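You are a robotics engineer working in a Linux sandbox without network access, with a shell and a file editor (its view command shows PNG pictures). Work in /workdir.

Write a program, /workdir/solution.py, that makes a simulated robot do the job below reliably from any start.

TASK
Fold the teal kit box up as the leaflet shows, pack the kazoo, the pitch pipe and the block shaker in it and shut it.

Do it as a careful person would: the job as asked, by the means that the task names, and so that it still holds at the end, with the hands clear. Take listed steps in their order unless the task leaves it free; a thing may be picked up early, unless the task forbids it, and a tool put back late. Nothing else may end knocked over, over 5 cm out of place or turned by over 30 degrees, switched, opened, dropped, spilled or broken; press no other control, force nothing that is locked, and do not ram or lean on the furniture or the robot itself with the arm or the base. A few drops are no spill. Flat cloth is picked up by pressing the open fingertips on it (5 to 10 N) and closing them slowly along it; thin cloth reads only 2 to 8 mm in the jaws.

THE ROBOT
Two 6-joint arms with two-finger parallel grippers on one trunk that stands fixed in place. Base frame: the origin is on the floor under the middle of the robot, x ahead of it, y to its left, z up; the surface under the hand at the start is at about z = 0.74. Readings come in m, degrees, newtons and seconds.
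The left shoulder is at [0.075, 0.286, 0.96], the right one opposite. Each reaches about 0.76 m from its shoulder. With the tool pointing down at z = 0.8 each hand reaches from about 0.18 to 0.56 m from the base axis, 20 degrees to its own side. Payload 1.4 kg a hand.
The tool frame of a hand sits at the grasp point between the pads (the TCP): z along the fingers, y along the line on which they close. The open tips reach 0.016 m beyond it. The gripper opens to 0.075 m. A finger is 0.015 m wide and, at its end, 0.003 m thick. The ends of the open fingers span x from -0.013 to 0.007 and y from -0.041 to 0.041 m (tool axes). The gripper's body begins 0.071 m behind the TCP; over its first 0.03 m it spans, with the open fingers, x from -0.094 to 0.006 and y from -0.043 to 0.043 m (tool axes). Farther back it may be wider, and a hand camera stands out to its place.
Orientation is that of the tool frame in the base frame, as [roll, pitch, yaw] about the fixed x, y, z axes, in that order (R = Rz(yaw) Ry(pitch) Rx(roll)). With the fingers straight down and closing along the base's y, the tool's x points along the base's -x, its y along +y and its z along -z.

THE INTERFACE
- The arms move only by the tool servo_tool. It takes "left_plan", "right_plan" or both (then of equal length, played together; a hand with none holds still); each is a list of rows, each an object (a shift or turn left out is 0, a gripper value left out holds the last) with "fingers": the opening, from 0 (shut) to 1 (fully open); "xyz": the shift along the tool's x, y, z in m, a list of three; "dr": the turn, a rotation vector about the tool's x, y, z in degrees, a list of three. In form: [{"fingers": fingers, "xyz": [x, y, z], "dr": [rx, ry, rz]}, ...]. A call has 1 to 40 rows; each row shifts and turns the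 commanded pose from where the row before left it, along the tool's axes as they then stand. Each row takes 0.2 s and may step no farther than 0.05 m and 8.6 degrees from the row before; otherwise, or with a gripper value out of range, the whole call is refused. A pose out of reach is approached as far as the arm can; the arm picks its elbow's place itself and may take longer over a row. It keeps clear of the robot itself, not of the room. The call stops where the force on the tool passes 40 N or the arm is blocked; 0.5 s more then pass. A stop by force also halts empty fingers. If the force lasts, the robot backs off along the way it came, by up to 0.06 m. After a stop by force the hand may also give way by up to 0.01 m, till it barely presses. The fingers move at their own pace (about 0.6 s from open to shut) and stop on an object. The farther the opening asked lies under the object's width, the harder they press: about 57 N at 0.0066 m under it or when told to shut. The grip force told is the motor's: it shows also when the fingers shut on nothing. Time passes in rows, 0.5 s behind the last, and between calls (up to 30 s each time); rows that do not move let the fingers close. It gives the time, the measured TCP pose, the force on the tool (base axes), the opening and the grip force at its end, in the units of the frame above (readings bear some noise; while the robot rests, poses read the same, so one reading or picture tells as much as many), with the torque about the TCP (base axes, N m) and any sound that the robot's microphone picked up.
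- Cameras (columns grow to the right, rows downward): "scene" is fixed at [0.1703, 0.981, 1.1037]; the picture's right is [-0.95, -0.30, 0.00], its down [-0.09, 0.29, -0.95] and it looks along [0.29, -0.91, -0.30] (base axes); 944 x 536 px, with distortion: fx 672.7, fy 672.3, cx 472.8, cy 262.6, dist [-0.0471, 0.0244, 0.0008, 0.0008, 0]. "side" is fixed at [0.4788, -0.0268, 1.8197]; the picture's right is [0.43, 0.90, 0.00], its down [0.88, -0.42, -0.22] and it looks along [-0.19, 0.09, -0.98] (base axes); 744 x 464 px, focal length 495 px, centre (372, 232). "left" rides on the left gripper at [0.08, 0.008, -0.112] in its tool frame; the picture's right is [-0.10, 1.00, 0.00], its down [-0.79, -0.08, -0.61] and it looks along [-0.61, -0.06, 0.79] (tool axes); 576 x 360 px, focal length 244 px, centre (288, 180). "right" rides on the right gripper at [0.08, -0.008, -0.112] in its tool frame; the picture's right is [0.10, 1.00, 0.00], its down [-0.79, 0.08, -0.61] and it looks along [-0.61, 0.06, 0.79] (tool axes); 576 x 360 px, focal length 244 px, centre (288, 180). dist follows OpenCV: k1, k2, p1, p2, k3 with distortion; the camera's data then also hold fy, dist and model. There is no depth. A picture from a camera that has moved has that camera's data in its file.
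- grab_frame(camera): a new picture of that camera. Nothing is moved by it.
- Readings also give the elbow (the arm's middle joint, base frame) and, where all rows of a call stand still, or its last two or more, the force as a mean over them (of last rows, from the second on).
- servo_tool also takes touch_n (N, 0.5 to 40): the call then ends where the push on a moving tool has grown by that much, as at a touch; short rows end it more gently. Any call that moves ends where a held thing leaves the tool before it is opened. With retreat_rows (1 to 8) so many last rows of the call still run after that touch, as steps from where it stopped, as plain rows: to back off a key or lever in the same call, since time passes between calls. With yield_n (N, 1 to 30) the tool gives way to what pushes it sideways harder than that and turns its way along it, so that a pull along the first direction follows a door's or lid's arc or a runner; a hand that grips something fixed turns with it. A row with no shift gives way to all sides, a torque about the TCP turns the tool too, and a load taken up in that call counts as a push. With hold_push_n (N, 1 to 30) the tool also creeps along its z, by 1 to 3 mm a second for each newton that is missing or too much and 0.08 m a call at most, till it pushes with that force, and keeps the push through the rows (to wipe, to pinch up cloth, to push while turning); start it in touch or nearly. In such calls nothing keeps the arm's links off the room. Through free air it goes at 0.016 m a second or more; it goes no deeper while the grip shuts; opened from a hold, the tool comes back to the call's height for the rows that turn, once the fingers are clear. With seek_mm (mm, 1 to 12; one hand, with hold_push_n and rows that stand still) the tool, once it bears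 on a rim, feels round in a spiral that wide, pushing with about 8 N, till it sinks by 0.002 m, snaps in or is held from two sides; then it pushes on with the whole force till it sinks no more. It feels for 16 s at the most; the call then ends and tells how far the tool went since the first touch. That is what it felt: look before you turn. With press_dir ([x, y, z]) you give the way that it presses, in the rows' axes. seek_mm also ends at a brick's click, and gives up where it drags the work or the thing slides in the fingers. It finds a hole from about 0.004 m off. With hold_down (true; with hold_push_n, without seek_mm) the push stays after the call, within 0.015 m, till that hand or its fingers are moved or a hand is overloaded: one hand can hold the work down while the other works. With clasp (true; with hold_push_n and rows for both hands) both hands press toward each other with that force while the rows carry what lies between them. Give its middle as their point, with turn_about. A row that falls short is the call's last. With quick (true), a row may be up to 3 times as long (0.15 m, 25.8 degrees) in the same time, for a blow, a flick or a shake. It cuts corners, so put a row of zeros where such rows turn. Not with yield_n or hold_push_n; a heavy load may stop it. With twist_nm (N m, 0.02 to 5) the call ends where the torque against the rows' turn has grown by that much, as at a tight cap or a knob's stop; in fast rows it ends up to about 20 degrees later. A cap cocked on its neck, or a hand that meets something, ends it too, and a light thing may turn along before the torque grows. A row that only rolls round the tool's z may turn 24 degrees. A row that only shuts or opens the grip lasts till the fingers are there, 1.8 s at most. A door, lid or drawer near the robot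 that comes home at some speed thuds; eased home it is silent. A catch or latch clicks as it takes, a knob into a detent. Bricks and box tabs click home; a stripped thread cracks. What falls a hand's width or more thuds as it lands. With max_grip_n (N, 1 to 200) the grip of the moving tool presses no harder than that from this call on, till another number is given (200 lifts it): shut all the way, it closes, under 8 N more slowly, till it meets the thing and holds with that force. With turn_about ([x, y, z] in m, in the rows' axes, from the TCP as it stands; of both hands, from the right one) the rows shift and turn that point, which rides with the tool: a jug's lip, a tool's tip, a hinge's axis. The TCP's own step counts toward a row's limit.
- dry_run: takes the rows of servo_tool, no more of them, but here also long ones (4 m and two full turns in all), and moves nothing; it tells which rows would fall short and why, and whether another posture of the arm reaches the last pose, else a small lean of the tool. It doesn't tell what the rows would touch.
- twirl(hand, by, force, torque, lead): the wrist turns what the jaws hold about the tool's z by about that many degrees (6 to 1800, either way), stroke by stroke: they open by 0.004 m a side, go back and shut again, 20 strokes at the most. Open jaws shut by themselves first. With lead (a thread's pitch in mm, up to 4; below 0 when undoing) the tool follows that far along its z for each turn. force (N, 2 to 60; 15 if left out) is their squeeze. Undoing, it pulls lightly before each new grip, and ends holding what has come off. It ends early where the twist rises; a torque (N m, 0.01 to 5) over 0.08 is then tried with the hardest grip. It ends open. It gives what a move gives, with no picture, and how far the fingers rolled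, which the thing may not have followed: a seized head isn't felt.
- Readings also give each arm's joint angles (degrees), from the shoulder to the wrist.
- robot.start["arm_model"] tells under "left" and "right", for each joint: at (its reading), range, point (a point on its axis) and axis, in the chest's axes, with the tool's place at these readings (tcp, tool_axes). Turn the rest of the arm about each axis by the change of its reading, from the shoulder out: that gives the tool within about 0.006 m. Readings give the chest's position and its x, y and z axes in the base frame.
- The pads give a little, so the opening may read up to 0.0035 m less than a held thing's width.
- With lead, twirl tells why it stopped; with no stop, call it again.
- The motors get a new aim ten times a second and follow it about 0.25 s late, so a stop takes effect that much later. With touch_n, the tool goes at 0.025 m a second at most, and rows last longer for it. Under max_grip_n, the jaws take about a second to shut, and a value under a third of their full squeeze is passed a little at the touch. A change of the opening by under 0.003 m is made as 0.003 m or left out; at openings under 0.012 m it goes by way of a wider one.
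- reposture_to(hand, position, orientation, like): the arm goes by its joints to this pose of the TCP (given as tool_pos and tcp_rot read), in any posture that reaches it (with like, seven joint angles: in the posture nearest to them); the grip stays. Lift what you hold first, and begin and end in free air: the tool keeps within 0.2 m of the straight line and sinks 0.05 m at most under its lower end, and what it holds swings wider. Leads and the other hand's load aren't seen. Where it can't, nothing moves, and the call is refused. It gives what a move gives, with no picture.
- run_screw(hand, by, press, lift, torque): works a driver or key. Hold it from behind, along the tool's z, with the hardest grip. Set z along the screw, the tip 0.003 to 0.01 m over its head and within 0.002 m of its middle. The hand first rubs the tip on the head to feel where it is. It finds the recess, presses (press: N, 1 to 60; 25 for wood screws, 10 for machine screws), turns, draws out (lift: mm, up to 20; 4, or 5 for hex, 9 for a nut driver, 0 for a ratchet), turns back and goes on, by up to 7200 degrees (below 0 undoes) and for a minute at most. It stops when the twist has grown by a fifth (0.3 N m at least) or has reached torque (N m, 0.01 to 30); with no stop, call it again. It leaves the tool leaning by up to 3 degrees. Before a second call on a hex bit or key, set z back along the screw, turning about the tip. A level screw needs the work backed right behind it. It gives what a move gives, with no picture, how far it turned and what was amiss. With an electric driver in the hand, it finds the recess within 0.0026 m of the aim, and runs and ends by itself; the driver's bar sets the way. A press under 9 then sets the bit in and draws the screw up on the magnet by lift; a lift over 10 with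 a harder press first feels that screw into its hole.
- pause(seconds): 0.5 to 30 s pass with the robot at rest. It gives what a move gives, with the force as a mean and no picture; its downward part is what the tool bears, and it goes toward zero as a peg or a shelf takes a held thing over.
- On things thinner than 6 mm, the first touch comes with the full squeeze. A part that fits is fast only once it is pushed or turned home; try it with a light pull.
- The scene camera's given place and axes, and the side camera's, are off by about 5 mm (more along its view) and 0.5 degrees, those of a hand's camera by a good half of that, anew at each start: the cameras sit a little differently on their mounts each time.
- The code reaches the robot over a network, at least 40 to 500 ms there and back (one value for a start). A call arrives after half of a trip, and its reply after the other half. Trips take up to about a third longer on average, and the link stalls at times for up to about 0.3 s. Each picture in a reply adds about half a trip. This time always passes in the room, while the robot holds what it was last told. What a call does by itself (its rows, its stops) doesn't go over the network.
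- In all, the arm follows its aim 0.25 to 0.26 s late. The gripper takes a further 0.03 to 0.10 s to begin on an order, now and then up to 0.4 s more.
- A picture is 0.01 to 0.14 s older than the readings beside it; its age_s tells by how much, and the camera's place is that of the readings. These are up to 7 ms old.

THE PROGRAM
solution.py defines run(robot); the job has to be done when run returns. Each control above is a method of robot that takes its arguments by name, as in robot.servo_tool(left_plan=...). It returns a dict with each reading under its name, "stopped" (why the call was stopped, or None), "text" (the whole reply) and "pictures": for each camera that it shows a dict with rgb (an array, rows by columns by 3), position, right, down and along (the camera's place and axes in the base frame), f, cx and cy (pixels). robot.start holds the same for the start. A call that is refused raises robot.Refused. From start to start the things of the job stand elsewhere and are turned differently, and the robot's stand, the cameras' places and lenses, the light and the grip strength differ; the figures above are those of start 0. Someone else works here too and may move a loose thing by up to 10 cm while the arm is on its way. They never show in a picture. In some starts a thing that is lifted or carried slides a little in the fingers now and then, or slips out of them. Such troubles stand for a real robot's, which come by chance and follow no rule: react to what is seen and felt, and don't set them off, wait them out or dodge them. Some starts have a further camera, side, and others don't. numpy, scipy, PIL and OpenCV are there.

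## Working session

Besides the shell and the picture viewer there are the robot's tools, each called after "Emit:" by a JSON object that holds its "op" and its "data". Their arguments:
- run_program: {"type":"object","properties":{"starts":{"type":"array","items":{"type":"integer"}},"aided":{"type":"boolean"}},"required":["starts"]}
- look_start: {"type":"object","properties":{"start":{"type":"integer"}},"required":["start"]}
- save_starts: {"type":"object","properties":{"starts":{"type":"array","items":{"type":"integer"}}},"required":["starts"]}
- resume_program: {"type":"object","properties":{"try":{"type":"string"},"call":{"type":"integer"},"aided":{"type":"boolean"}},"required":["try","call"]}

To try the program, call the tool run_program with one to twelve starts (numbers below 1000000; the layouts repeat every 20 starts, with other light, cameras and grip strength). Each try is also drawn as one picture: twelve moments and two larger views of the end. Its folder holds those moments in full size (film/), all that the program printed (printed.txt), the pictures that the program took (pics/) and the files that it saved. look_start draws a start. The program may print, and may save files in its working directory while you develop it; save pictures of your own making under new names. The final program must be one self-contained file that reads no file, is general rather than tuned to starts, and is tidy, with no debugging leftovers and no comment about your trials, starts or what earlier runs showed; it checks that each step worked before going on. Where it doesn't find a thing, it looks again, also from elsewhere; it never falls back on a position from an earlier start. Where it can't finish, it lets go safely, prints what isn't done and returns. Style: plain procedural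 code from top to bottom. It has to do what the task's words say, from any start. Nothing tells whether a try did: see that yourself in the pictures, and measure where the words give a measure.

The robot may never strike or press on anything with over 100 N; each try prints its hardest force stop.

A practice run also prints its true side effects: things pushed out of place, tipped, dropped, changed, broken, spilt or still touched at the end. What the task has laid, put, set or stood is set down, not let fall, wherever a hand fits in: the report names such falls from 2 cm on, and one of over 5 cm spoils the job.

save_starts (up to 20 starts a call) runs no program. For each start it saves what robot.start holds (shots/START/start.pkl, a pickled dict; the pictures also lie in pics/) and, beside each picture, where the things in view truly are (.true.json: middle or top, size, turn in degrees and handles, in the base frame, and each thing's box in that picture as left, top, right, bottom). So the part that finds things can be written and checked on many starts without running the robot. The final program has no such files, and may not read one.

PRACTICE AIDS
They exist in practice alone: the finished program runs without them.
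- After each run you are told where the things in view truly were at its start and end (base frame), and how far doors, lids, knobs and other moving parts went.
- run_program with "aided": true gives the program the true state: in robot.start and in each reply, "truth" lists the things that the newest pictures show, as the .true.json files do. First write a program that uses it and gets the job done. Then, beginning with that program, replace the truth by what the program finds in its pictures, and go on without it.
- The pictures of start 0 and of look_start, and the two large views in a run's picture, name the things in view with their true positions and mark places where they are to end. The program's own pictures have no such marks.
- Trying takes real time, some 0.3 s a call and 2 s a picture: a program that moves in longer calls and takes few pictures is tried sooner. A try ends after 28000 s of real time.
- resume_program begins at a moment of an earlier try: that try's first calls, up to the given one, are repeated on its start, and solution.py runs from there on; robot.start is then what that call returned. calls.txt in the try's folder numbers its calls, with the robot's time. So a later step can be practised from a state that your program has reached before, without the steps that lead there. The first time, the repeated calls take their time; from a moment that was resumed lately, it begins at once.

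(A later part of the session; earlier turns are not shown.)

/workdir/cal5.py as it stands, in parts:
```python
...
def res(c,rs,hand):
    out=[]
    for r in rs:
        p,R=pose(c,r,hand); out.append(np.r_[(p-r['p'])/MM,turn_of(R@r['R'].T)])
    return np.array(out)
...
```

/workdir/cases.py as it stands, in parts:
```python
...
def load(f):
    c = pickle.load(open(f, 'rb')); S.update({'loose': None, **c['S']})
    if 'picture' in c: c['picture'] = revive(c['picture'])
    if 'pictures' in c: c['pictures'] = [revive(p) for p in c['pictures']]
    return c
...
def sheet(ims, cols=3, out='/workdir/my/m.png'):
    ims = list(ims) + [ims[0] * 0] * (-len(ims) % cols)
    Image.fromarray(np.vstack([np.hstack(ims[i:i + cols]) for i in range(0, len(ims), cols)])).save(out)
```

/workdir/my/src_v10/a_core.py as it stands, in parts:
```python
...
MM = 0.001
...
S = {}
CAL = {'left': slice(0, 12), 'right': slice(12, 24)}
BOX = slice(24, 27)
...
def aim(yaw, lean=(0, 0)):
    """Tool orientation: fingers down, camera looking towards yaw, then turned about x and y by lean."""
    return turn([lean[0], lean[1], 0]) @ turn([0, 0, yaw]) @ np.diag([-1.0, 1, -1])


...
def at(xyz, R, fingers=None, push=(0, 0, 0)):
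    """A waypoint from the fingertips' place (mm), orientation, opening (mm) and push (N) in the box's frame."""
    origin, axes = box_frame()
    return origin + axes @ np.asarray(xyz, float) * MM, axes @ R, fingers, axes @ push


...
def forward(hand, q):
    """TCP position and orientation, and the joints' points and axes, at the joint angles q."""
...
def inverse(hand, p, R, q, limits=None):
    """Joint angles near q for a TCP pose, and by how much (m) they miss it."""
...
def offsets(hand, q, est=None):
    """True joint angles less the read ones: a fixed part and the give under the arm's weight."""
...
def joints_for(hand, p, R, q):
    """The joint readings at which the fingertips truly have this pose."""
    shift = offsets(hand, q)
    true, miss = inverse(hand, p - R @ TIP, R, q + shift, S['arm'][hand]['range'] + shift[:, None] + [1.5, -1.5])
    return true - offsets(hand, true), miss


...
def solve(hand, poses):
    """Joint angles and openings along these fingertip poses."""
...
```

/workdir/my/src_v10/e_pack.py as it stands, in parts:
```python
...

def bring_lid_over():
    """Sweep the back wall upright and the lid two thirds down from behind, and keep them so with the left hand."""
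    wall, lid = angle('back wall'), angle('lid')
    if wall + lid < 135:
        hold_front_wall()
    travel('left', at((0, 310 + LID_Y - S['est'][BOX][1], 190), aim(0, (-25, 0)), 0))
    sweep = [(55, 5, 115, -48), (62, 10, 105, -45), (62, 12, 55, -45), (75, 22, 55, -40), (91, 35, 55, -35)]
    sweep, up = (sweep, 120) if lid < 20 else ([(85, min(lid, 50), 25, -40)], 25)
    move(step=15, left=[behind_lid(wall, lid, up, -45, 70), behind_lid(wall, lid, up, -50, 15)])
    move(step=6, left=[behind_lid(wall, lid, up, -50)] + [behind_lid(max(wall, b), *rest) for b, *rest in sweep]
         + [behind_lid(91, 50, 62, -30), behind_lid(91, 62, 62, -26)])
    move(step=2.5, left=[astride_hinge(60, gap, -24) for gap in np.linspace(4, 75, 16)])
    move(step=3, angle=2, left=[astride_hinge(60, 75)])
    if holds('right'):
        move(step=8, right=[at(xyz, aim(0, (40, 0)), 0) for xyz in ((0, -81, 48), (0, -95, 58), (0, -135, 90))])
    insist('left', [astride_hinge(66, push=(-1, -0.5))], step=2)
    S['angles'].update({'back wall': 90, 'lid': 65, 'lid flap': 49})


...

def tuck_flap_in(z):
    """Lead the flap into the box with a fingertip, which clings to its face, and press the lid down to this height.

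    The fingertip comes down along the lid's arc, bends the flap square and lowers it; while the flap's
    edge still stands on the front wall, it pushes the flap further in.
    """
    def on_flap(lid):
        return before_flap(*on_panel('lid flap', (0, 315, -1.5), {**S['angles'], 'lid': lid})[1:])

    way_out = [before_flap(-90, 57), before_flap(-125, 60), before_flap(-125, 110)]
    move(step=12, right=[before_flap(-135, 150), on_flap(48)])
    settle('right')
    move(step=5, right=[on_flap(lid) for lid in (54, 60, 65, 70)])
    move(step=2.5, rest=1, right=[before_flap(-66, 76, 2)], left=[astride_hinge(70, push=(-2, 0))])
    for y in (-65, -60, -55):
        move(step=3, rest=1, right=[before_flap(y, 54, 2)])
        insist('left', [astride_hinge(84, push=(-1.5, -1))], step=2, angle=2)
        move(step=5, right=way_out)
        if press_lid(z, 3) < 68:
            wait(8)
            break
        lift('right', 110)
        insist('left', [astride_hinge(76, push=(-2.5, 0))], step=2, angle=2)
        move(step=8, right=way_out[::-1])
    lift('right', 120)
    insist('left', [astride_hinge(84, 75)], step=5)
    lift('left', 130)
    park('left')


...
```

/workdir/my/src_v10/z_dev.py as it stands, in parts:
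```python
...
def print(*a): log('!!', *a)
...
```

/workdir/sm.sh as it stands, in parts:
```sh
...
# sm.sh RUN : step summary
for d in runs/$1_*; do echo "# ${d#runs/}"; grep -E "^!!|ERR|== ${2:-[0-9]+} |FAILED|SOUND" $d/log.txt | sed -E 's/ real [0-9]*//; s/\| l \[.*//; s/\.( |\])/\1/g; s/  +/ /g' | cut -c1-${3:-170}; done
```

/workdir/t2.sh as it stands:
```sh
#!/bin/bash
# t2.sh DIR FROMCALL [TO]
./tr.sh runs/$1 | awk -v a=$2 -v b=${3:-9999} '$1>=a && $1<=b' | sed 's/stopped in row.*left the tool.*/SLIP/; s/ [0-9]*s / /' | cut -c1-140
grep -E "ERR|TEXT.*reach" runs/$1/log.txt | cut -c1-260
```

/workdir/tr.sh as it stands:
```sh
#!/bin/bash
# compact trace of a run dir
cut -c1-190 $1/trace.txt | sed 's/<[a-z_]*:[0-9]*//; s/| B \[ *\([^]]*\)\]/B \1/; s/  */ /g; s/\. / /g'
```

```bash
cd /workdir && grep -E "resume|LID|!!" runs/098_start11/log.txt | tail -12; a=$(grep "resume 11" runs/098_start11/log.txt | awk '{print $4}'); ./t2.sh 098_start11 $a 700 | sed -E 's/insist:256/i/; s/bring_lid_over/blo/; s/tuck_flap_in/tuck/' | cut -c1-135
```

```text
   resume 5 at 278
   resume 6 at 310
   resume 7 at 344
   resume 8 at 485
   resume 9 at 511
   resume 10 at 533
   resume 11 at 616
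!! Trying to shut the lid: the box does not look as it should.
!! Trying to shut the lid: the box does not look as it should.
!! Trying to shut the lid: the box does not look as it should.
!! Trying to shut the lid: the box does not look as it should.
!! Not done: shut the lid.
617 travel:227 | B 375 46 -3 | r[ -45.2 -473 240.5] g0.0/45 F[ 2 -0 1.] 
618 travel:227 | B 375 46 -3 | l[-11.8 70.3 138.1] g75.0/0 F[-2 2 -1.] 
620 travel:227 | B 375 46 -3 | l[-63.5 372.2 240.9] g0.0/12 F[2 1 1.] 
621 travel:227 | B 375 46 -3 | r[ -0.4 -111.7 110.1] g75.0/0 F[ 1 -0 1.] 
623 travel:227 | B 375 46 -3 | r[ 0.4 -81.3 122.7] g0.0/46 F[4 1 1.] 
624 hold_down:385 | B 375 46 -3 | r[ -0.7 -80.5 56.3] g0.0/46 F[ 2 -0 1.] 
625 hold_down:387 | B 375 46 -3 | r[ -21.2 -113.1 -4 ] g0.0/46 F[-2 -1 2.] 
626 travel:227 | B 375 46 -3 | l[ -0.5 304.7 188.2] g0.0/11 F[-1 -1 -1.] 
627 blo:1497 | BW38 B 375 46 -3 | l[ 0.9 228 87.9] g0.0/12 F[ 2 2 -1.] 
628 blo:1498 | BW88 fBE90 L5 B 371 16 -2 | l[-0.1 58.5 92.4] g0.0/11 F[-5 2 1.] 
629 blo:1498 | BW91 fBE92 L23 B 372 16 -3 | l[-0.9 43.3 76.9] g0.0/12 F[-5 6 3.] 
630 blo:1500 | L28 B 374 15 -4 | l[ 3.9 75.7 61.5] g74.7/0 F[0 2 2.] 
631 blo:1501 | B 374 15 -4 | l[ 4.2 70.5 53.1] g74.7/0 F[1 3 2.] 
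632 blo:1503 | BW90 fBE90 L38 B 378 21 -1 | r[ -2.9 -135.8 87.9] g0.0/46 F[-3 1 -2.] 
633 i | L41 B 374 10 0 | l[-1.2 56.7 56.1] g71.9/0 F[-1 1 -1.] 
634 tuck:1528 | L33 LF77 B 375 9 0 | r[ -2.3 -66.9 149.1] g0.0/46 F[-5 -5 -0.] 
635 settle:302 | L32 LF81 B 375 9 0 | r[ -2.6 -64.2 149.1] g0.0/46 F[-3 -4 0.] 
636 settle:302 | L30 LF79 B 375 8 0 | r[ -2.2 -60.1 154.9] g0.0/46 F[-1 -3 -1.] 
637 settle:302 | LF83 B 375 8 0 | r[ -2.1 -57.6 153.6] g0.0/46 F[-3 -4 2.] 
638 tuck:1530 | BW88 L31 LF50 B 376 1 1 | r[ 5.6 -72.9 96.6] g0.0/46 F[0 1 1.] 
639 tuck:1531 | L33 LF47 B 376 -3 1 | l[ 0.1 50.9 62.2] g71.9/0 F[-0 3 2.] | r[ 5.8 -50.2 82.9] g0.0/46 F[-3 -3 1.] 
640 tuck:1533 | BW88 L34 LF80 B 377 -4 1 | r[ 7.4 -47.8 62.3] g0.0/46 F[-0 -3 3.] 
641 i | BW91 L30 LF84 B 377 -4 1 | l[-0.4 52.4 69.6] g71.8/0 F[-4 8 11.] 
642 tuck:1535 | L52 LF35 B 377 -4 1 | r[ 4.1 -116.4 108.8] g0.0/46 F[-0 1 -2.] 
643 press_lid:1513 | L35 LF123 B 377 -4 1 | r[ -1.4 -86.1 111.4] g13.7/0 F[ -7 -10 -1.] 
644 i | BW74 nBE90 L60 nW91 LF114 B 377 -4 1 | r[ -2 -91.2 90.1] g13.0/0 F[ 3 -9 16.] 
645 i | LF113 B 377 -4 1 | r[ -2.2 -93.2 88.1] g12.9/0 F[ 1 -12 17.] 
646 i | BW75 B 377 -4 1 | r[ -2.1 -94.1 88.1] g13.0/0 F[ -1 -10 13.] 
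647 i | BW77 nBE89 fBE89 L55 nW89 fW90 LF116 B 377 -4 1 | r[ 0.6 -88 105.3] g13.7/0 F[-0 -6 -3.] 
648 i | BW79 L51 LF118 B 377 -4 1 | l[ 0.6 55.7 60.6] g71.8/0 F[3 4 5.] 
649 tuck:1541 | BW84 L46 LF66 B 378 -6 1 | r[ 3.9 -77.2 59.9] g0.0/46 F[-5 -2 2.] 
650 tuck:1533 | nS90 BW90 nBE90 fBE90 L30 B 378 -6 1 | r[ 4.5 -47.9 58 ] g0.0/46 F[-3 -4 0.] 
651 i | B 378 -7 1 | l[ 2.8 50.5 68.9] g71.8/0 F[-2 7 11.] 
652 tuck:1535 | L51 LF47 B 378 -7 1 | r[ 3.5 -117.2 109.2] g0.0/46 F[-1 -0 -3.] 
653 press_lid:1513 | L36 LF122 B 378 -7 1 | r[ -1.1 -87.6 115.2] g13.7/0 F[-6 -9 0.] 
654 i | BW74 nBE88 fBE88 L60 LF115 B 378 -6 1 | r[ -1.3 -91.8 91.9] g13.1/0 F[ 2 -10 16.] 
655 i | LF114 B 378 -6 1 | r[ -1.7 -94.7 86.8] g13.0/0 F[ 2 -12 17.] 
656 i | BW74 B 378 -6 1 | r[ -1.6 -95 86.7] g13.0/0 F[ 3 -10 15.] 
657 i | BW76 L54 LF119 B 378 -6 1 | r[ 1.1 -83.1 108.6] g13.7/0 F[-0 -4 -3.] 
658 i | BW77 L52 LF120 B 378 -6 1 | l[ 3.7 58.2 58.7] g71.8/0 F[2 3 3.] 
659 tuck:1541 | BW83 L45 LF69 B 379 -10 0 | r[ 4.5 -79.3 59.8] g0.0/46 F[-2 -2 1.] 
660 tuck:1533 | BW89 nBE90 fS90 fBE90 L29 B 379 -10 0 | r[ 6.4 -42.5 59.6] g0.0/46 F[-2 -4 1.] 
661 i | BW90 L27 B 379 -10 0 | l[ 4.7 55.3 59.3] g71.8/0 F[-1 5 7.] 
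662 tuck:1535 | L43 LF64 B 377 -12 0 | r[ 5.4 -116.8 110.9] g0.0/46 F[ 0 -0 -1.] 
663 press_lid:1513 | L29 LF131 B 377 -12 0 | r[ 2.3 -77.1 117.5] g13.7/0 F[-5 -7 1.] 
664 i | BW66 nBE88 fBE88 L61 LF136 B 377 -13 0 | r[ 3 -77.1 81.7] g13.7/0 F[ 0 -6 12.] 
665 i | nBE89 B 377 -13 0 | r[ 3.2 -76.4 81 ] g13.7/0 F[ 2 -6 16.] 
666 i | nBE90 fBE89 B 377 -13 0 | r[ 3.2 -75.7 81.5] g13.7/0 F[ 1 -6 12.] 
667 i | BW84 L30 LF125 B 377 -13 0 | r[ 4.4 -70.2 113.3] g13.9/0 F[-1 -3 -1.] 
668 i | BW61 fBE88 L34 LF80 B 372 -53 0 | l[ 0.5 46.1 53.6] g71.9/0 F[ 3 -1 -1.] 
669 tuck:1541 | B 373 -53 0 | r[ 3.7 -79.2 59.8] g0.0/46 F[-3 -2 -0.] 
670 i | B 373 -53 0 | r[ 3.6 -79.2 59.8] g0.0/46 F[-3 -2 1.] 
671 i | LF78 B 373 -53 0 | r[ 3.6 -81.7 124.3] g0.0/46 F[-1 0 -2.] 
672 i | BW57 L36 B 373 -54 0 | l[-0.5 56.6 45.9] g74.9/0 F[-3 2 2.] 
673 i | B 373 -54 0 | l[-0.6 55.7 45.7] g74.9/0 F[-1 1 0.] 
674 i | BW56 B 373 -54 0 | l[ 0 56.1 128.7] g74.9/0 F[ 0 0 -2.] 
675 travel:227 | L34 B 373 -54 0 | l[-64.3 373.8 240.5] g0.0/46 F[ 1 -1 0.] 
676 lid_angle:1550 | B 373 -54 0 
677 travel:227 | B 373 -54 0 | r[ -15.2 -120.3 133.6] g74.7/0 F[ 3 1 -1.] 
680 travel:227 | B 373 -54 0 | r[ -26.5 -149.8 180.5] g74.7/0 F[-2 -0 -2.] 
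683 travel:227 | B 373 -54 0 | r[ -39.9 -102.8 230.6] g74.7/0 F[-4 -3 -4.] 
686 travel:227 | B 373 -54 0 | r[ -44.8 -186.3 151.4] g74.7/0 F[4 2 1.] 
689 i | B 373 -54 0 | r[ -46.1 -186.8 151.6] g74.7/0 F[ 2 2 -0.] 
691 i | B 373 -54 0 | r[ -46.1 -186.8 151.6] g74.7/0 F[ 2 2 -0.] 
692 travel:227 | B 373 -54 0 | r[ -44.1 -463.5 234.7] g0.0/44 F[ 1 1 -2.] 
693 i | B 373 -54 0 | l[-64.4 373.8 240.5] g0.0/46 F[3 1 1.] 
695 i | B 373 -54 0 | l[-64.4 373.8 240.5] g0.0/46 F[2 1 1.] 
696 travel:227 | B 373 -54 0 | l[-64.4 373.8 240.5] g0.0/46 F[2 1 1.] 
697 lid_angle:1550 | B 373 -54 0 
698 travel:227 | B 373 -54 0 | r[ -17.8 -127.2 130.5] g75.0/0 F[-0 -1 1.] 
```

```bash
cd /workdir && grep -E "resume|LID|!!|== (8|9|10|11) " runs/098_start15/log.txt | tail -22 | cut -c1-220; a=$(grep "resume 9" runs/098_start15/log.txt | awk '{print $4}'); b=$(grep "resume 10" runs/098_start15/log.txt | awk '{print $4}');  ./t2.sh 098_start15 $a $b | grep -v TEXT | sed -E 's/insist:256/i/; s/bring_lid_over/blo/; s/tuck_flap_in/tuck/' | cut -c1-135;  a=$(grep "resume 11" runs/098_start15/log.txt | awk '{print $4}'); ./t2.sh 098_start15 $((a+6)) $((a+62)) | grep -v TEXT | sed -E 's/insist:256/i/; s/bring_lid_over/blo/; s/tuck_flap_in/tuck/' | cut -c1-135
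```

```text
   resume 10 at 565
!! Trying to pack the instruments: a move was cut short (stopped in row 5 (right hand): the held thing left the tool; the commanded pose is now the measured one).
!! The right hand is not clear: an instrument slipped from the fingers.
[748 1894s real 2068] == 11 pack | nS89 nFE90 nBE85 FW89 BW37 WT80 fS89 IW99 fFE90 fBE86 nW91 fW94 LF38 | box [379.  39.  -3.]
   resume 11 at 749
  786 LID open 93 true 44.8 LF31
  819 LID open 94 true 44.4 LF31
  849 LID open 91 true 44.3 LF32
!! Trying to shut the lid: the lid does not stay shut.
  889 LID open 93 true 43.4 LF32
  920 LID open 91 true 43.1 LF31
  952 LID open 91 true 43.3 LF32
  983 LID open 91 true 42.9 LF31
!! Trying to shut the lid: the lid does not stay shut.
  1022 LID open 94 true 42.6 LF31
  1053 LID open 91 true 42.5 LF31
  1083 LID open 81 true 42.4 LF31
  1113 LID open 81 true 42.4 LF31
!! Trying to shut the lid: the left hand cannot reach [0.428, 0.347, 0.93].
  1128 LID open 81 true 42.4 LF31
!! Trying to shut the lid: the left hand cannot reach [0.426, 0.347, 0.93].
!! Not done: shut the lid.
542 travel:227 | B 380 34 -4 | l[ -1.5 248.8 146.8] g74.9/0 F[-4 -0 -1.] 
544 i | B 380 34 -4 | r[ -25.1 -466.8 237.1] g0.0/42 F[ 3 -0 0.] 
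546 i | B 380 34 -4 | r[ -25.1 -466.8 237.1] g0.0/43 F[ 2 -1 1.] 
547 travel:227 | B 380 34 -4 | r[ -2.1 -21.4 76.1] g0.0/42 F[-2 -0 1.] 
548 hold_down:385 | B 380 34 -4 | r[ -1.1 -19.6 14.1] g0.0/43 F[1 0 2.] 
549 hold_down:387 | B 380 34 -4 | r[ -2.1 -21.8 -0.7] g0.0/42 F[-1 -2 19.] 
550 travel:227 | B 380 34 -4 | l[ -0.2 324.7 53.6] g49.8/0 F[ 1 -0 0.] 
551 raise_back_wall:1298 | B 380 34 -4 | l[ -0.1 301.2 12.1] g49.8/0 F[0 4 8.] 
552 settle:302 | B 380 34 -4 | l[ -0.1 301.3 12 ] g49.8/0 F[-0 5 7.] 
553 settle:302 | B 380 34 -4 | l[ -0.1 301.1 11.8] g49.8/0 F[-1 3 8.] 
554 settle:302 | B 380 34 -4 | l[ -0.1 301.1 11.7] g49.8/0 F[-0 4 9.] 
555 close_on:310 | LF58 B 380 34 -4 | l[ -0.5 295.9 3.1] g2.3/29 F[-0 2 1.] 
556 close_on:310 | B 380 34 -4 | l[ -0.5 295.9 3.1] g2.3/28 F[-0 1 1.] 
557 raise_back_wall:1302 | L12 LF30 B 377 37 -2 | l[ -6.1 189.8 185.6] g2.7/27 F[ 5 0 -4.] 
558 raise_back_wall:1302 | BW81 L10 LF16 B 377 37 -2 | l[ -1 88.3 213.2] g2.3/28 F[ 1 4 -2.] 
559 raise_back_wall:1303 | BW82 L9 B 377 37 -2 
560 raise_back_wall:1304 | nBE85 BW37 fBE86 LF38 B 379 39 -3 | l[ -3.8 224.6 203.3] g45.2/0 F[-0 1 -2.] 
561 travel:227 | L-0 B 379 39 -3 | l[ -2.7 247 142.8] g74.9/0 F[-4 -1 -1.] 
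563 i | B 379 39 -3 | r[ -2.1 -19.1 2.9] g0.0/42 F[ 1 -1 4.] 
564 i | B 379 39 -3 | r[ -2.3 -21.8 91.3] g0.0/43 F[-1 0 -1.] 
756 travel:227 | B 379 39 -3 | r[ 1.5 -81.2 124.8] g0.0/42 F[3 1 0.] 
757 hold_down:385 | B 379 39 -3 | r[ 2 -80.5 57.7] g0.0/42 F[1 1 2.] 
758 hold_down:387 | B 379 39 -3 | r[ 1.5 -81.5 44.7] g0.0/42 F[ 1 -1 16.] 
759 travel:227 | nFE90 B 379 39 -3 | l[ -0.9 303.4 189.3] g0.0/42 F[-4 -1 -1.] 
760 blo:1497 | B 379 39 -3 | l[ 0.6 228.3 86.6] g0.0/41 F[ 0 1 -0.] 
761 blo:1498 | nBE90 FW90 BW91 fBE90 L17 B 379 39 -3 | l[-0.8 68.6 95.2] g0.0/42 F[-1 3 0.] 
762 blo:1498 | L52 B 379 39 -3 | l[-1 40.6 78.2] g0.0/42 F[-4 3 1.] 
763 blo:1500 | fFE91 L56 B 379 39 -3 | l[-0 62.4 68.1] g74.9/0 F[ 3 -1 2.] 
764 blo:1501 | L54 B 379 39 -3 | l[ 0.1 59 61.7] g74.9/0 F[-2 0 3.] 
765 blo:1503 | FW89 fFE90 B 379 39 -3 | r[ 3.1 -134.8 91.7] g0.0/42 F[ 1 1 -2.] 
766 i | L61 B 379 39 -3 | l[-1.3 54.9 59.3] g71.8/0 F[-0 1 -0.] 
767 tuck:1528 | L60 B 379 38 -3 | r[ -0.5 -58.1 152.6] g0.0/42 F[-1 -2 0.] 
768 tuck:1530 | nFE90 L70 B 379 38 -3 | r[ 1.3 -87 94.5] g0.0/42 F[ 1 -1 3.] 
769 tuck:1531 | nBE89 BW87 fBE89 L82 B 380 39 -3 | l[-0.6 54.5 57.8] g72.2/1 F[ 1 3 -1.] | r[ 2.4 -67.5 78.7] g0.0/42 F[-2 -4 2.] 
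770 tuck:1533 | BW89 L87 B 380 40 -3 | r[ 2.2 -60.7 57.5] g0.0/42 F[ 0 -0 2.] 
771 i | nBE90 fBE90 B 380 38 -3 | l[-1.8 49 46.4] g71.8/0 F[-6 2 1.] 
772 tuck:1535 | nBE90 fBE90 L84 B 380 38 -3 | r[ 0.8 -127.9 108 ] g0.0/42 F[-0 -1 -2.] 
773 press_lid:1513 | B 380 38 -3 | r[ -0.9 -73 109.3] g14.1/0 F[-4 -3 -1.] 
774 i | L86 B 380 38 -3 | r[ 1 -71.3 57 ] g14.1/0 F[-0 0 2.] 
775 i | L87 LF31 B 380 38 -3 | r[ 0.6 -72.3 53.6] g14.1/0 F[ 2 -1 3.] 
776 tuck:1537 | B 380 38 -3 
777 i | B 380 38 -3 | r[ 1 -72.4 54.1] g14.1/0 F[1 1 1.] 
778 i | L84 B 380 38 -3 | r[ 1 -73.3 118.9] g14.1/0 F[ 0 -0 -2.] 
779 i | B 380 38 -3 | l[-1 51.9 46.2] g74.9/0 F[-1 -2 1.] 
780 i | B 380 38 -3 | l[-0.9 51.9 46.2] g74.9/0 F[-2 -0 2.] 
781 i | BW84 L69 B 380 38 -3 | l[ -0.1 54.1 130.2] g74.9/0 F[-1 1 -2.] 
782 travel:227 | B 380 38 -3 | l[-64.9 370.2 242.7] g0.0/42 F[6 2 4.] 
783 lid_angle:1550 | B 380 38 -3 
785 travel:227 | L52 B 380 44 -3 | r[ -17.6 -128.8 131.5] g74.9/0 F[ 4 2 -0.] 
787 travel:227 | B 380 44 -3 | r[ 0.6 -81.3 119.2] g0.0/36 F[-3 -1 -0.] 
788 hold_down:385 | nBE86 fBE86 B 380 44 -3 | r[ 2.1 -80.1 58.7] g0.0/37 F[ 1 -1 2.] 
789 settle:302 | B 380 44 -3 | r[ 0.3 -80.9 56.4] g0.0/36 F[ 0 -0 1.] 
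790 hold_down:387 | nFE90 FW90 BW50 fFE90 B 380 44 -3 | r[ -0.1 -81.2 44.4] g0.0/36 F[-0 -1 16.] 
791 travel:227 | B 380 44 -3 | l[ 0.5 297.9 189.8] g0.0/42 F[-5 -1 -1.] 
792 blo:1497 | B 380 44 -3 | l[ -1.2 132.2 61.9] g0.0/42 F[0 0 1.] 
793 blo:1498 | BW83 fBE89 L67 fW93 B 380 44 -3 | l[-0.8 30.4 79.2] g0.0/42 F[-6 2 2.] 
794 blo:1500 | nBE89 B 380 44 -3 | l[ 1.9 63 66.1] g74.9/0 F[ 0 -1 2.] 
795 blo:1501 | B 380 44 -3 | l[-0.5 61.3 57.9] g74.9/0 F[-3 -1 2.] 
796 blo:1503 | FW89 fFE90 B 380 44 -3 | r[ 0.5 -134.9 89.1] g0.0/36 F[ 1 -0 -1.] 
797 i | BW85 L70 B 380 43 -3 | l[-1.8 55.6 55.7] g71.8/0 F[-1 2 -2.] 
798 tuck:1528 | B 380 42 -3 | r[ -2.7 -58.6 150.8] g0.0/36 F[-4 -2 -0.] 
799 settle:302 | B 380 42 -3 | r[ -1.9 -57.9 152.1] g0.0/36 F[-3 -2 1.] 
800 settle:302 | B 380 42 -3 | r[ 1.1 -56.1 153.7] g0.0/36 F[-3 -2 -2.] 
801 tuck:1530 | L75 LF33 B 380 42 -3 | r[ 3 -87.3 95.6] g0.0/37 F[1 1 1.] 
802 tuck:1531 | nFE90 BW86 L81 LF38 B 380 40 -3 | l[-1.5 50.5 57.1] g71.8/0 F[ 1 2 -2.] | r[ 2.6 -61 80.8] g0.0/36 F[-2 -1 1.] 
803 tuck:1533 | L89 B 380 40 -3 | r[ 4.2 -59.3 58.9] g0.0/36 F[2 1 2.] 
804 i | BW88 L87 B 380 39 -4 | l[-2.1 45.8 45.4] g71.8/0 F[-5 3 1.] 
805 tuck:1535 | L85 B 380 39 -4 | r[ 3.2 -127.4 110.5] g0.0/36 F[-1 -0 -1.] 
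806 press_lid:1513 | B 380 39 -4 | r[ 0.6 -72 111.8] g14.1/0 F[-4 -4 -1.] 
807 i | L87 B 380 39 -4 | r[ 3.1 -70.2 58.6] g14.1/0 F[-0 0 1.] 
808 i | nBE90 BW89 fBE90 L88 LF27 B 380 39 -4 | r[ 2.6 -71.7 53.9] g14.1/0 F[0 2 2.] 
809 tuck:1537 | B 380 39 -4 
810 i | B 380 39 -4 | r[ 2 -71.3 54.3] g14.1/0 F[-3 -2 1.] 
811 i | nBE89 fBE89 L85 LF29 B 380 39 -4 | r[ 3.7 -70.9 121 ] g14.1/0 F[ 3 2 -1.] 
```

```bash
cd /workdir && for s in 1 4 9 17 18 19 11 15; do echo "# $s" $(grep -E "== (8|10|12) " runs/098_start$s/log.txt | grep -oE "(LF|BW|L)[0-9]+" | tr '\n' ' '); grep -E "pinch LF" runs/098_start$s/log.txt | sed -E 's/i[0-9]+ g[0-9]+ F[0-9]+ //g'; grep LID runs/098_start$s/log.txt | head -7; done
```

```text
# 1 LF67 BW38 LF47 BW87 L94 LF86
     pinch LF A0 | A0 | A58 bias 0
     pinch LF A28 | A28 | A88 | A114 bias 0
  685 LID open 31 true 1.8 LF88
  712 LID open 32 true 0.9 LF87
  738 LID open 32 true 0.1 LF87
  772 LID open 32 true -1.2 LF86
  798 LID open -4 true -1.2 LF86
  808 LID open 32 true -1.2 LF86
  836 LID open -5 true -1.2 LF86
# 4 LF65 BW38 LF48 BW87 L92 LF87
     pinch LF A0 | A0 | A48 bias 0
     pinch LF A25 | A25 | A87 | A110 bias 0
  672 LID open -24 true 1.3 LF88
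  682 LID open -19 true 0.8 LF87
# 9 LF65 BW38 LF48 BW87 L92 LF87
     pinch LF A0 | A0 | A4 | A4 bias 0
     pinch LF A4 | A4 | A51 bias 0
     pinch LF A27 | A29 | A91 | A112 bias 0
  716 LID open -17 true 1.4 LF88
  725 LID open -19 true 0.7 LF87
# 17 LF65 BW38 LF46 BW87 L92 LF87
     pinch LF A0 | A0 | A43 bias 0
     pinch LF A22 | A22 | A84 | A110 bias 0
  699 LID open -16 true 1.9 LF88
  708 LID open -24 true 0.8 LF87
# 18 LF65 BW38 LF47 BW87 L92 LF87
     pinch LF A0 | A0 | A49 bias 0
     pinch LF A24 | A24 | A87 | A110 bias 0
  659 LID open -24 true 1.6 LF88
  669 LID open -22 true 0.8 LF87
# 19 LF66 BW38 LF50 BW87 L92 LF87
     pinch LF A0 | A1 | A20 | A20 bias 0
     pinch LF A20 | A20 | A89 | A112 bias 0
  589 LID open -24 true 2.1 LF88
  599 LID open -22 true 0.8 LF87
# 11 LF63 BW37 LF47
     pinch LF A0 | A0 | A56 bias 0
     pinch LF A30 | A31 | A81 | A107 bias 0
# 15 LF47 BW37 LF38
     pinch LF A0 | A0 | A42 bias 0
     pinch LF A21 | A21 | A78 | A81 bias 0
  786 LID open 93 true 44.8 LF31
  819 LID open 94 true 44.4 LF31
  849 LID open 91 true 44.3 LF32
  889 LID open 93 true 43.4 LF32
  920 LID open 91 true 43.1 LF31
  952 LID open 91 true 43.3 LF32
  983 LID open 91 true 42.9 LF31
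```

```bash
cd /workdir && cat > t.py <<'EOF'
exec(open('/workdir/cases.py').read())
ims=[]
for f in ['098_start1/c/fit_685*','098_start4/c/fit_672*','098_start15/c/fit_786*','098_start11/c/fit_67[89]*']:
    c=load(sorted(glob.glob('runs/'+f))[0]); ims.append(c['picture']['rgb'])
sheet(ims,2)
EOF
python3 t.py
```

```text
(no output)
```

View /workdir/my/m.png

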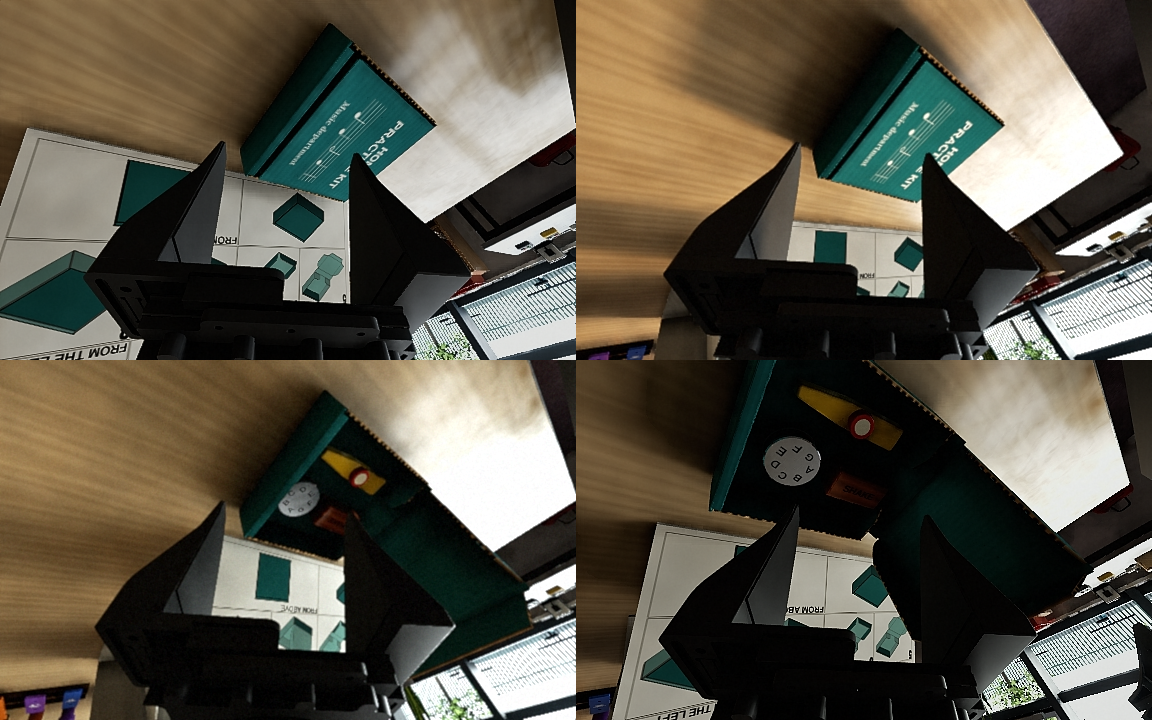

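```bash
cd /workdir && for s in 1 4 9 17 18 19 11 15; do echo "# $s" $(grep -E " fit " runs/098_start$s/log.txt | grep -oE "(BW|LF)-?[0-9]+/-?[0-9]+\(n[0-9]+\)" | tr '\n' ' '); done; for s in 1 4 9 17 18 19 11 15 13 14; do echo "# $s" $(grep -E " fit " runs/098_start$s/log.txt | grep -oE "(IW)-?[0-9]+/-?[0-9]+\(n[0-9]+\)" | tr '\n' ' ') $(grep -E "pinch IW" runs/098_start$s/log.txt | sed -E 's/.*\| i[0-9]+ g[0-9]+ F[0-9]+ //g; s/ bias.*//'); done;  grep -E "^  6(1|2)[0-9] fit" runs/098_start11/log.txt; grep "pinch LF" runs/098_start15/log.txt; grep -A3 "Trying to pack" runs/098_start15/log.txt | cut -c1-200; ./t2.sh 098_start15 592 612 | grep -v TEXT
```

```text
# 1 LF-1/0(n35) LF29/28(n33) LF68/67(n43) BW0/0(n84) LF68/67(n33) BW40/38(n42) LF35/47(n24)
# 4 LF-0/0(n33) LF30/25(n25) LF67/65(n39) BW-0/-0(n109) LF67/65(n33) BW41/38(n40) LF34/48(n25)
# 9 LF30/0(n27) LF-2/4(n33) LF33/27(n35) LF68/65(n39) BW-0/-0(n117) LF66/65(n39) BW39/38(n43) LF44/48(n20)
# 17 LF-1/0(n35) LF25/22(n32) LF66/65(n41) BW-0/-0(n85) LF67/65(n36) BW41/38(n44) LF31/46(n23)
# 18 LF-1/0(n37) LF26/24(n33) LF67/65(n42) BW0/-0(n92) LF66/65(n35) BW47/38(n13) LF6/47(n3) BW48/38(n3) LF6/47(n1) BW41/38(n56) LF36/47(n32)
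# 19 LF28/0(n25) LF31/20(n27) LF70/66(n38) BW-0/-0(n88) LF68/66(n36) BW39/38(n46) LF43/50(n23)
# 11 LF35/0(n26) LF40/30(n28) LF68/63(n35) BW-0/-0(n98) LF64/63(n40) BW41/37(n29) LF32/47(n23) BW41/37(n30) LF31/47(n23) BW38/37(n46) LF30/47(n1) BW38/37(n49) LF28/47(n0)
# 15 LF-1/0(n34) LF39/21(n23) LF55/47(n36) BW-0/0(n79) LF50/47(n33) BW37/37(n56) LF41/38(n31)
# 1 IW1/0(n44) IW17/18(n48) IW17/18(n40) IW31/34(n47) IW82/81(n42) IW84/81(n58) A37+4 A61+5 A135+10
# 4 IW11/0(n32) IW11/0(n32) IW5/0(n38) IW-0/-0(n32) IW9/-0(n33) IW16/18(n20) IW16/18(n20) IW19/32(n42) IW50/54(n50) IW80/80(n48) IW83/80(n57) A0+0 A-0+0 A38+1 A58+5 A94+11 A134+10
# 9 IW4/0(n36) IW15/18(n47) IW15/18(n33) IW38/29(n46) IW69/68(n50) IW71/67(n0) A37+1 A54+5 A114+10
# 17 IW1/0(n44) IW16/18(n45) IW16/18(n41) IW28/29(n48) IW69/68(n50) IW71/67(n0) A37+1 A54+6 A114+10
# 18 IW3/0(n38) IW17/18(n43) IW16/18(n41) IW43/31(n41) IW67/66(n48) IW69/66(n1) A37+2 A57+3 A112+10
# 19 IW7/0(n34) IW17/18(n35) IW17/18(n23) IW21/26(n43) IW85/84(n42) IW87/84(n67) A37+4 A51+9 A140+9
# 11 IW3/0(n38) IW16/18(n49) IW17/18(n39) IW28/30(n45) IW80/79(n49) IW83/79(n59) A38+4 A56+6 A132+10
# 15 IW0/0(n44) IW17/18(n50) IW16/18(n41) IW29/29(n49) IW73/70(n46) IW74/70(n2) IW74/70(n2) IW75/70(n0) A37+1 A54+4 A118+10
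# 13 IW7/0(n36) IW17/18(n25) IW18/18(n38) IW22/29(n46) IW70/69(n52) IW71/69(n0) IW100/81(n3) IW88/81(n7) IW91/81(n5) A37+1 A54+4 A117+10
# 14 IW2/0(n45) IW17/18(n42) IW17/18(n41) IW21/23(n40) IW49/40(n33) IW71/69(n47) IW74/68(n8) IW90/72(n6) IW97/72(n2) IW90/72(n26) A37+4 A19+0 A70+0 A116+10
  615 fit r ok 89/100 d[-1.  1. -0.]  box [381.  50.  -2.] err [6. 4. 1.]
  619 fit l ok 114/191 d[4. 5. 1.]  box [379.  47.  -1.] err [4. 1. 2.]
  622 fit r ok 95/167 d[4. 1. 0.]  box [376.  45.  -1.] err [ 1. -1.  2.]
     pinch LF i29 g75 F15 A0 | i23 g59 F18 A0 | i11 g36 F20 A42 bias 0
     pinch LF i31 g74 F12 A21 | i27 g58 F14 A21 | i27 g43 F21 A78 | i24 g37 F20 A81 bias 0
!! Trying to pack the instruments: a move was cut short (stopped in row 5 (right hand): the held thing left the tool; the commanded pose is now the measured one).
[597 1689s real 1892] FAILED | nS89 nFE90 nBE85 FW89 BW37 WT80 fS89 IW99 fFE90 fBE86 nW91 fW94 LF38 | box [379.  39.  -3.] | l [-65.6 368.5 236.8] g0.0 | r [-119.2 -319.1   49.6] g39.1
!! The right hand is not clear: an instrument slipped from the fingers.
  606 fit r ok 76/81 d[ 1.  2. -0.]  box [372.  46.  -2.] err [-7.  7.  1.]
593 take:1367 | B 379 39 -3 | r[-114.4 -329.7 35.9] g74.9/0 F[ 0 -0 2.] 
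594 take:1369 | B 379 39 -3 | r[-121.3 -321.1 6.5] g74.5/0 F[ 0 -2 4.] 
595 close_on:310 | B 379 39 -3 | r[-120.8 -320.4 5.8] g54.0/14 F[-0 1 1.] 
596 close_on:310 | B 379 39 -3 | r[-120.8 -320.4 5.8] g54.0/15 F[ 0 -0 1.] 
597 take:1373 | B 379 39 -3 | r[-119.2 -319.1 49.6] g39.1/0 F[-3 -1 -1.] SLIP
599 set_down:1381 | B 379 39 -3 | r[-118.1 -321.5 49.6] g17.9/0 F[-2 1 1.] 
600 insist:256 | B 379 39 -3 | l[-65.4 368.4 236.6] g0.0/10 F[-1 -1 0.] 
602 insist:256 | B 379 39 -3 | l[-65.4 368.4 236.6] g0.0/10 F[-0 -1 -0.] 
603 travel:227 | B 379 39 -3 | l[-65.4 370 236.8] g0.0/11 F[-4 -2 -4.] 
604 travel:227 | B 379 39 -3 | l[-64.7 372.2 239.9] g0.0/11 F[-3 -1 -2.] 
605 travel:227 | B 379 39 -3 | r[ -0.4 -22.8 127.4] g74.9/0 F[ 0 2 -0.] 
610 travel:227 | B 379 39 -3 | r[-127.3 42.5 82.5] g74.9/0 F[ 2 2 -0.] 
```

```bash
cd /workdir && grep -nE "TEXT|FAILED|== 6|fit r" runs/098_start14/log.txt | tail -24 | cut -c1-230; sed -n '378,384p' runs/098_start14/calls.txt | cut -c1-200
```

```text
6:  17 fit r ok 191/223 d[-2. -1.  1.]  box [390. 245.   3.] err [-10.   2.  -1.]
7:  19 fit r ok 253/298 d[-9.  1.  1.]  box [398. 242.   3.] err [-2. -1. -1.]
37:  178 fit r BAD 44/183 d[-1. -0.  1.] nFE-4/-1(n0) fFE51/86(n1) box [364. 101.   2.] err [-8. -3. -0.]
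38:  178 fit r ok 117/235 d[19. -3. -0.] nFE-12/-1(n11) fFE91/86(n26) box [342. 107.   1.] err [-30.   3.  -1.]
39:  191 fit r ok 140/241 d[ 4. -0. -2.] nFE91/88(n28) fFE89/86(n27) box [337. 105.   1.] err [-36.  -0.  -1.]
42:  197 fit r ok 159/228 d[-4.  5. -1.]  box [340.  99.   1.] err [-33.  -6.  -1.]
55:   TEXT stops so far: 1, the hardest at 40 N / stopped in row 32 (left hand): the force on the tool passed its limit at 40 N (the readings are from after the stop); the commanded pose is now the measured one
58:[283 824s real 854] FAILED | nS79 nFE88 nBE89 WT1 fBE78 fS76 fFE91 IW23 | box [376. 121.   2.] | l [ -11.6 -144.1   17.8] g40.6 | r [ -50.1 -519.9  238.2] g0.0
70:  351 fit r ok 112/161 d[18. -1.  1.] IW74/68(n8) box [351.  47.  -2.] err [-25.  -4.  -1.]
71:[364 1054s real 1093] == 6 raise_front_wall | nS76 nFE88 FW52 nBE88 WT1 fBE78 fS89 fFE87 IW32 | box [364.  52.  -2.]
73:   TEXT stops so far: 1, the hardest at 40 N / stopped in row 6 (right hand): the held thing left the tool; the commanded pose is now the measured one
74:   TEXT stops so far: 1, the hardest at 40 N / stopped in row 7 (right hand): the held thing left the tool; the commanded pose is now the measured one
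75:   TEXT stops so far: 1, the hardest at 40 N / stopped in row 5 (right hand): the held thing left the tool; the commanded pose is now the measured one
77:[407 1126s real 1205] FAILED | nS88 nFE90 FW90 nBE88 WT56 fBE78 fS90 fFE90 IW120 | box [364.  52.  -2.] | l [80.8 39.  10. ] g2.4 | r [-45.8 -81.5   8.9] g12.9
78:  418 fit r ok 121/148 d[25. -5.  0.] FW52/52(n38) IW90/72(n6) box [331.  52.  -4.] err [-30.   0.  -2.]
80:[434 1194s real 1279] FAILED | nS92 nFE112 FW70 nBE88 WT15 fBE78 fS92 fFE117 IW104 | box [346.  51.  -2.] | l [82.  38.2 10.6] g2.4 | r [-49.  -83.4  12.1] g43.0
81:  445 fit r ok 119/153 d[23. -1.  0.] FW51/52(n37) IW97/72(n2) box [310.  54.  -4.] err [-32.   2.  -1.]
82:   TEXT right hand out of reach, approached as far as the arm can: row 1 (row 1: the arm would meet the robot's body; short by 0.006 m and 2.0 degrees) / stops so far: 1, the hardest at 40 N
84:[460 1257s real 1349] FAILED | nS92 nFE112 FW71 nBE88 WT10 BW2 fBE78 fS91 fFE89 IW110 | box [323.  52.  -3.] | l [81.5 39.1 11.5] g2.4 | r [-48.6 -80.1  21.4] g42.7
85:  471 fit r ok 121/156 d[25. -1.  0.] FW49/52(n40) IW90/72(n26) box [288.  55.  -4.] err [-31.   3.  -1.]
86:   TEXT right hand out of reach, approached as far as the arm can: row 1 (row 1: the arm would meet the robot's body; short by 0.007 m and 1.0 degrees) / stops so far: 1, the hardest at 40 N
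87:   TEXT right hand out of reach, approached as far as the arm can: row 1 (row 1: the arm would meet the robot's body; short by 0.007 m and 2.0 degrees) / stops so far: 1, the hardest at 40 N
88:   TEXT right hand out of reach, approached as far as the arm can: row 1 (row 1: the arm would meet the robot's body; short by 0.006 m and 2.0 degrees) / stops so far: 1, the hardest at 40 N
90:[486 1321s real 1426] FAILED | nS85 nFE117 FW69 nBE88 WT9 BW2 fBE78 fS92 fFE89 IW104 | box [298.  49.  -3.] | l [79.1 35.4 12.4] g2.4 | r [-46.4 -86.5  49.7] g45.5
378 1084.5 s servo_tool
379 1086.2 s servo_tool
380 1088.9 s servo_tool
381 1090.4 s servo_tool
382 1091.9 s servo_tool
383 1093.4 s servo_tool
384 1094.7 s servo_tool
```

```bash
cd /workdir && cat > t.py <<'EOF'
exec(open('/workdir/cases.py').read())
s,d=pickle.load(open('runs/098_start14/st_6.pkl','rb')); S.update(s)
print(S['arm']['right']['range'].T, S['est'][CAL['right']], S['est'][BOX])
for lean in (0,11,22):
    p,R,*_=at((-48,-82,18),aim(0,(0,lean))); q,m=joints_for('right',p,R,S['hand']['right']['q']); print(lean,q,m,q+offsets('right',q))
s,d=pickle.load(open('runs/098_start1/st_6.pkl','rb')); S.update(s)
for lean in (0,11,22):
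    p,R,*_=at((-48,-82,18),aim(0,(0,lean))); q,m=joints_for('right',p,R,S['hand']['right']['q']); print(lean,q,m,q+offsets('right',q))
R_=pickle.load(open('my/cal098.pkl','rb'))
for r in R_:
    if 'start14' in r['f'] and r['hand']=='right': print(r['f'][-12:],r['q'])
EOF
python3 t.py
```

```text
[[-148.  -88.    2.  -88.    2. -118.]
 [ 173.  118.  175.   88.  178.  118.]] [-1.42 -0.75  1.82  8.03 -1.63 -1.75 -4.04 -3.09  1.16 -0.01 -0.1   0.3 ] [351.39  47.47  -2.47]
0 [44.51 39.13 98.95 31.88 91.63 47.32] 1.5566285571457858e-06 [ 43.09  38.87 101.24  40.02  90.    45.56]
11 [41.11 47.03 87.61 43.54 84.27 43.39] 6.902905370295272e-07 [39.69 46.81 89.89 51.62 82.64 41.63]
22 [38.34 56.49 74.53 56.32 77.87 39.04] 1.306381640160418e-07 [36.92 56.31 76.81 64.35 76.25 37.29]
0 [ 41.73  39.21 100.88  41.08  87.59  44.59] 1.5683728218162387e-06 [ 42.5   39.27 100.53  40.19  90.01  44.31]
11 [38.43 47.27 89.2  53.07 80.39 40.76] 7.18871838637188e-07 [39.2  47.37 88.85 52.11 82.81 40.48]
22 [35.74 56.92 75.71 66.18 74.15 36.52] 1.4283274806928275e-07 [36.51 57.05 75.36 65.16 76.57 36.23]
it_015_5.pkl [52.61 52.56 42.55 55.77 89.13 22.9 ]
it_017_6.pkl [ 53.52  60.51  38.25  50.48  81.57 -36.45]
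it_019_7.pkl [46.22 65.19 33.9  58.46 75.11 45.82]
t_178_26.pkl [ 44.18  35.65  80.4   43.46  80.35 -40.59]
t_191_27.pkl [ 46.98  33.07  85.56  40.78  80.74 -37.12]
t_197_28.pkl [38.58 33.39 87.26 40.   79.49 38.63]
t_351_45.pkl [ 23.71  23.38 105.38  35.07  77.98  27.83]
t_418_46.pkl [ 25.02  18.51 107.1   37.75  78.32  29.  ]
t_445_47.pkl [ 27.51  14.55 112.47  35.5   78.66  32.72]
t_471_48.pkl [ 30.1    9.88 118.04  34.37  79.07  35.53]
```

```bash
cd /workdir && cat > cal8.py <<'EOF'
exec(open('/workdir/cal5.py').read().split("if __name__")[0])
out=pickle.load(open('my/cal7.pkl','rb')); L=[]
W=np.array([1.5,2,.7,.2,.2,.4])
for st,hand,sol,arm in out:
    rs=[r for r in R_ if st+'/' in r['f'] and r['hand']==hand]; S['arm']=arm; rs=rs[::max(1,len(rs)//24)]
    r0=(res(sol,rs,hand)/W).ravel(); J=np.array([((res(sol+.01*np.eye(29)[i],rs,hand)/W).ravel()-r0)/.01 for i in range(15)]).T
    L.append((st,hand,arm,J,J@sol[:15]-r0))
def cost(ref,ts=3,show=False):
    tot=[]
    for st,hand,arm,J,y in L:
        S['arm']=arm; sg=1 if hand=='left' else -1
        q=inverse(hand,np.array(ref)*[1,sg,1],aim(0),arm[hand]['at'])[0]; p,R,pts,ax=forward(hand,q)
        T=np.eye(15); T[12:,:6]=-np.radians(np.cross(ax,p-pts)).T/MM
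        m=np.zeros(15); m[12:]=T[12:,:6]@offsets(hand,q,np.zeros(27))
        C=T@np.diag(np.square([1,1,1.5,2.5,2.2,3.5,3,3,3,.3,.3,.3,ts,ts,ts]))@T.T
        P=np.linalg.inv(C); x=np.linalg.solve(J.T@J+P,J.T@y+P@m)
        tot.append(((J@x-y)**2).sum()+(x-m)@P@(x-m)+np.linalg.slogdet(J.T@J+P)[1]+np.linalg.slogdet(C)[1])
        if show: print(st[9:],hand[0],x[:9].round(1),np.linalg.solve(T,x-m)[12:].round(1),np.sqrt(((J@x-y).reshape(-1,6)**2).mean(0))*W)
    return np.array(tot)
for x in (.25,.3,.35,.4,.45):
    print(x,[[int(cost([x,y,z]).sum()) for z in (.76,.86,.96)] for y in (.15,.22,.3,.36)])
print([int(cost([.37,.3,.8],t).sum()) for t in (1,2,3,4,6)])
cost([.37,.3,.8],3,True)
EOF
python3 cal8.py
```

```text
0.25 [[3390, 3390, 3398], [3347, 3340, 3343], [3322, 3311, 3308], [3341, 3328, 3321]]
0.3 [[3356, 3354, 3358], [3324, 3319, 3320], [3313, 3305, 3302], [3331, 3321, 3316]]
0.35 [[3330, 3328, 3332], [3309, 3305, 3306], [3307, 3300, 3299], [3324, 3317, 3314]]
0.4 [[3313, 3312, 3317], [3299, 3296, 3300], [3303, 3299, 3300], [3320, 3315, 3315]]
0.45 [[3304, 3304, 3314], [3295, 3294, 3301], [3302, 3300, 3305], [3318, 3316, 3320]]
[3342, 3301, 3302, 3315, 3345]
1 l [-0.1 -0.4 -0.  -1.5 -1.2 -1.2 -0.1  0.6 -1.2] [ 1.  -0.   1.5] [0.98 1.79 0.4  0.15 0.11 0.4 ]
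1 r [ 0.1 -0.6 -0.5 -1.1  2.4 -1.1  0.   0.2 -0.1] [ 0.9 -3.2 -1.1] [1.44 1.34 0.5  0.1  0.09 0.4 ]
11 l [ 0.4 -0.3  0.6 -0.2  0.2  7.   2.5 -1.4 -0.7] [ 0.1 -0.5  0.4] [1.03 2.19 0.54 0.17 0.07 0.37]
11 r [-0.5 -0.2 -0.6 -1.7  2.2  2.3  1.8  2.6 -0.3] [-1.9 -3.8 -1.8] [0.87 1.2  0.36 0.09 0.1  0.29]
13 l [-0.1 -0.6  0.5 -2.  -0.6  1.7  2.9 -1.8  0.9] [-0.3  2.2  0.1] [0.95 2.02 0.38 0.12 0.07 0.42]
13 r [ 0.4 -0.2 -0.1  0.4  2.5 -1.   5.3 -1.5 -3.3] [-1.  -3.5  2.1] [0.99 1.31 0.33 0.08 0.13 0.3 ]
14 l [ 0.1 -0.9  1.4 -0.   0.2 -2.8 -7.1 -2.6  2.7] [-1.7  2.6  1.9] [1.15 2.2  0.41 0.15 0.06 0.84]
14 r [ 3.   0.  -2.4 10.6 -0.9  1.5  0.1 -7.   1.7] [ 8.8 -2.6  0.9] [4.55 2.15 0.99 0.35 0.17 0.23]
15 l [-0.3 -1.   2.1  0.4 -0.   0.5 -2.2  0.5  2.2] [-2.9 -1.3 -1.6] [1.69 2.77 0.6  0.19 0.13 0.45]
15 r [-0.1  0.7 -0.6 -1.1 -0.3 -1.3  3.4 -0.1 -3.8] [ 0.7 -4.   1.4] [1.24 1.48 0.52 0.12 0.1  0.32]
17 l [-0.3 -0.8  1.1  0.4 -0.2  0.4 -1.4 -0.7  2.1] [-1.7  0.9 -2.1] [0.92 2.4  0.5  0.14 0.08 0.43]
17 r [-0.5 -0.2 -0.6 -1.9 -0.8 -2.5  4.9  1.7 -1.4] [ 1.2 -2.6 -1.8] [1.05 2.14 0.27 0.11 0.07 0.56]
18 l [ 0.8 -0.9  1.2 -0.1  1.8 -3.  -0.5  1.6 -0.7] [-1.2  1.9  0.9] [0.77 2.01 0.44 0.14 0.09 0.4 ]
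18 r [ 0.1 -0.1 -0.6 -2.   0.5  0.2  4.6 -1.5 -2.3] [ 1.9 -4.  -0.3] [1.54 2.05 0.32 0.08 0.07 0.68]
19 l [ 0.1 -1.   0.7 -4.3 -1.1  2.6 -1.6 -1.1 -0. ] [ 0.2 -0.1 -1.4] [1.31 2.07 0.45 0.11 0.07 0.32]
19 r [-0.1 -0.3 -0.1 -2.5  1.5 -4.6 -1.9  1.5  1.9] [-0.2 -4.2 -2.5] [0.98 0.91 0.41 0.13 0.09 0.21]
4 l [-0.1 -0.7  0.5 -0.3 -0.9  1.9 -0.9  1.8  0.4] [-0.2 -0.2  0. ] [1.59 2.18 0.51 0.22 0.18 0.42]
4 r [-0.4 -0.4 -0.6  0.7  0.3  4.8  1.  -0.5 -1.1] [-0.4 -2.6 -0.4] [1.35 1.47 0.28 0.09 0.08 0.41]
9 l [ 0.9 -0.8  0.5  0.4  2.1 -0.2  1.6 -0.9  2.3] [-0.3  0.8 -3.1] [1.27 1.75 0.42 0.13 0.06 0.3 ]
9 r [-1.  -0.5 -0.6 -1.3 -1.  -0.1  3.1 -1.2 -2.5] [-1.  -1.6 -2.1] [1.09 1.39 0.43 0.07 0.09 0.26]
```

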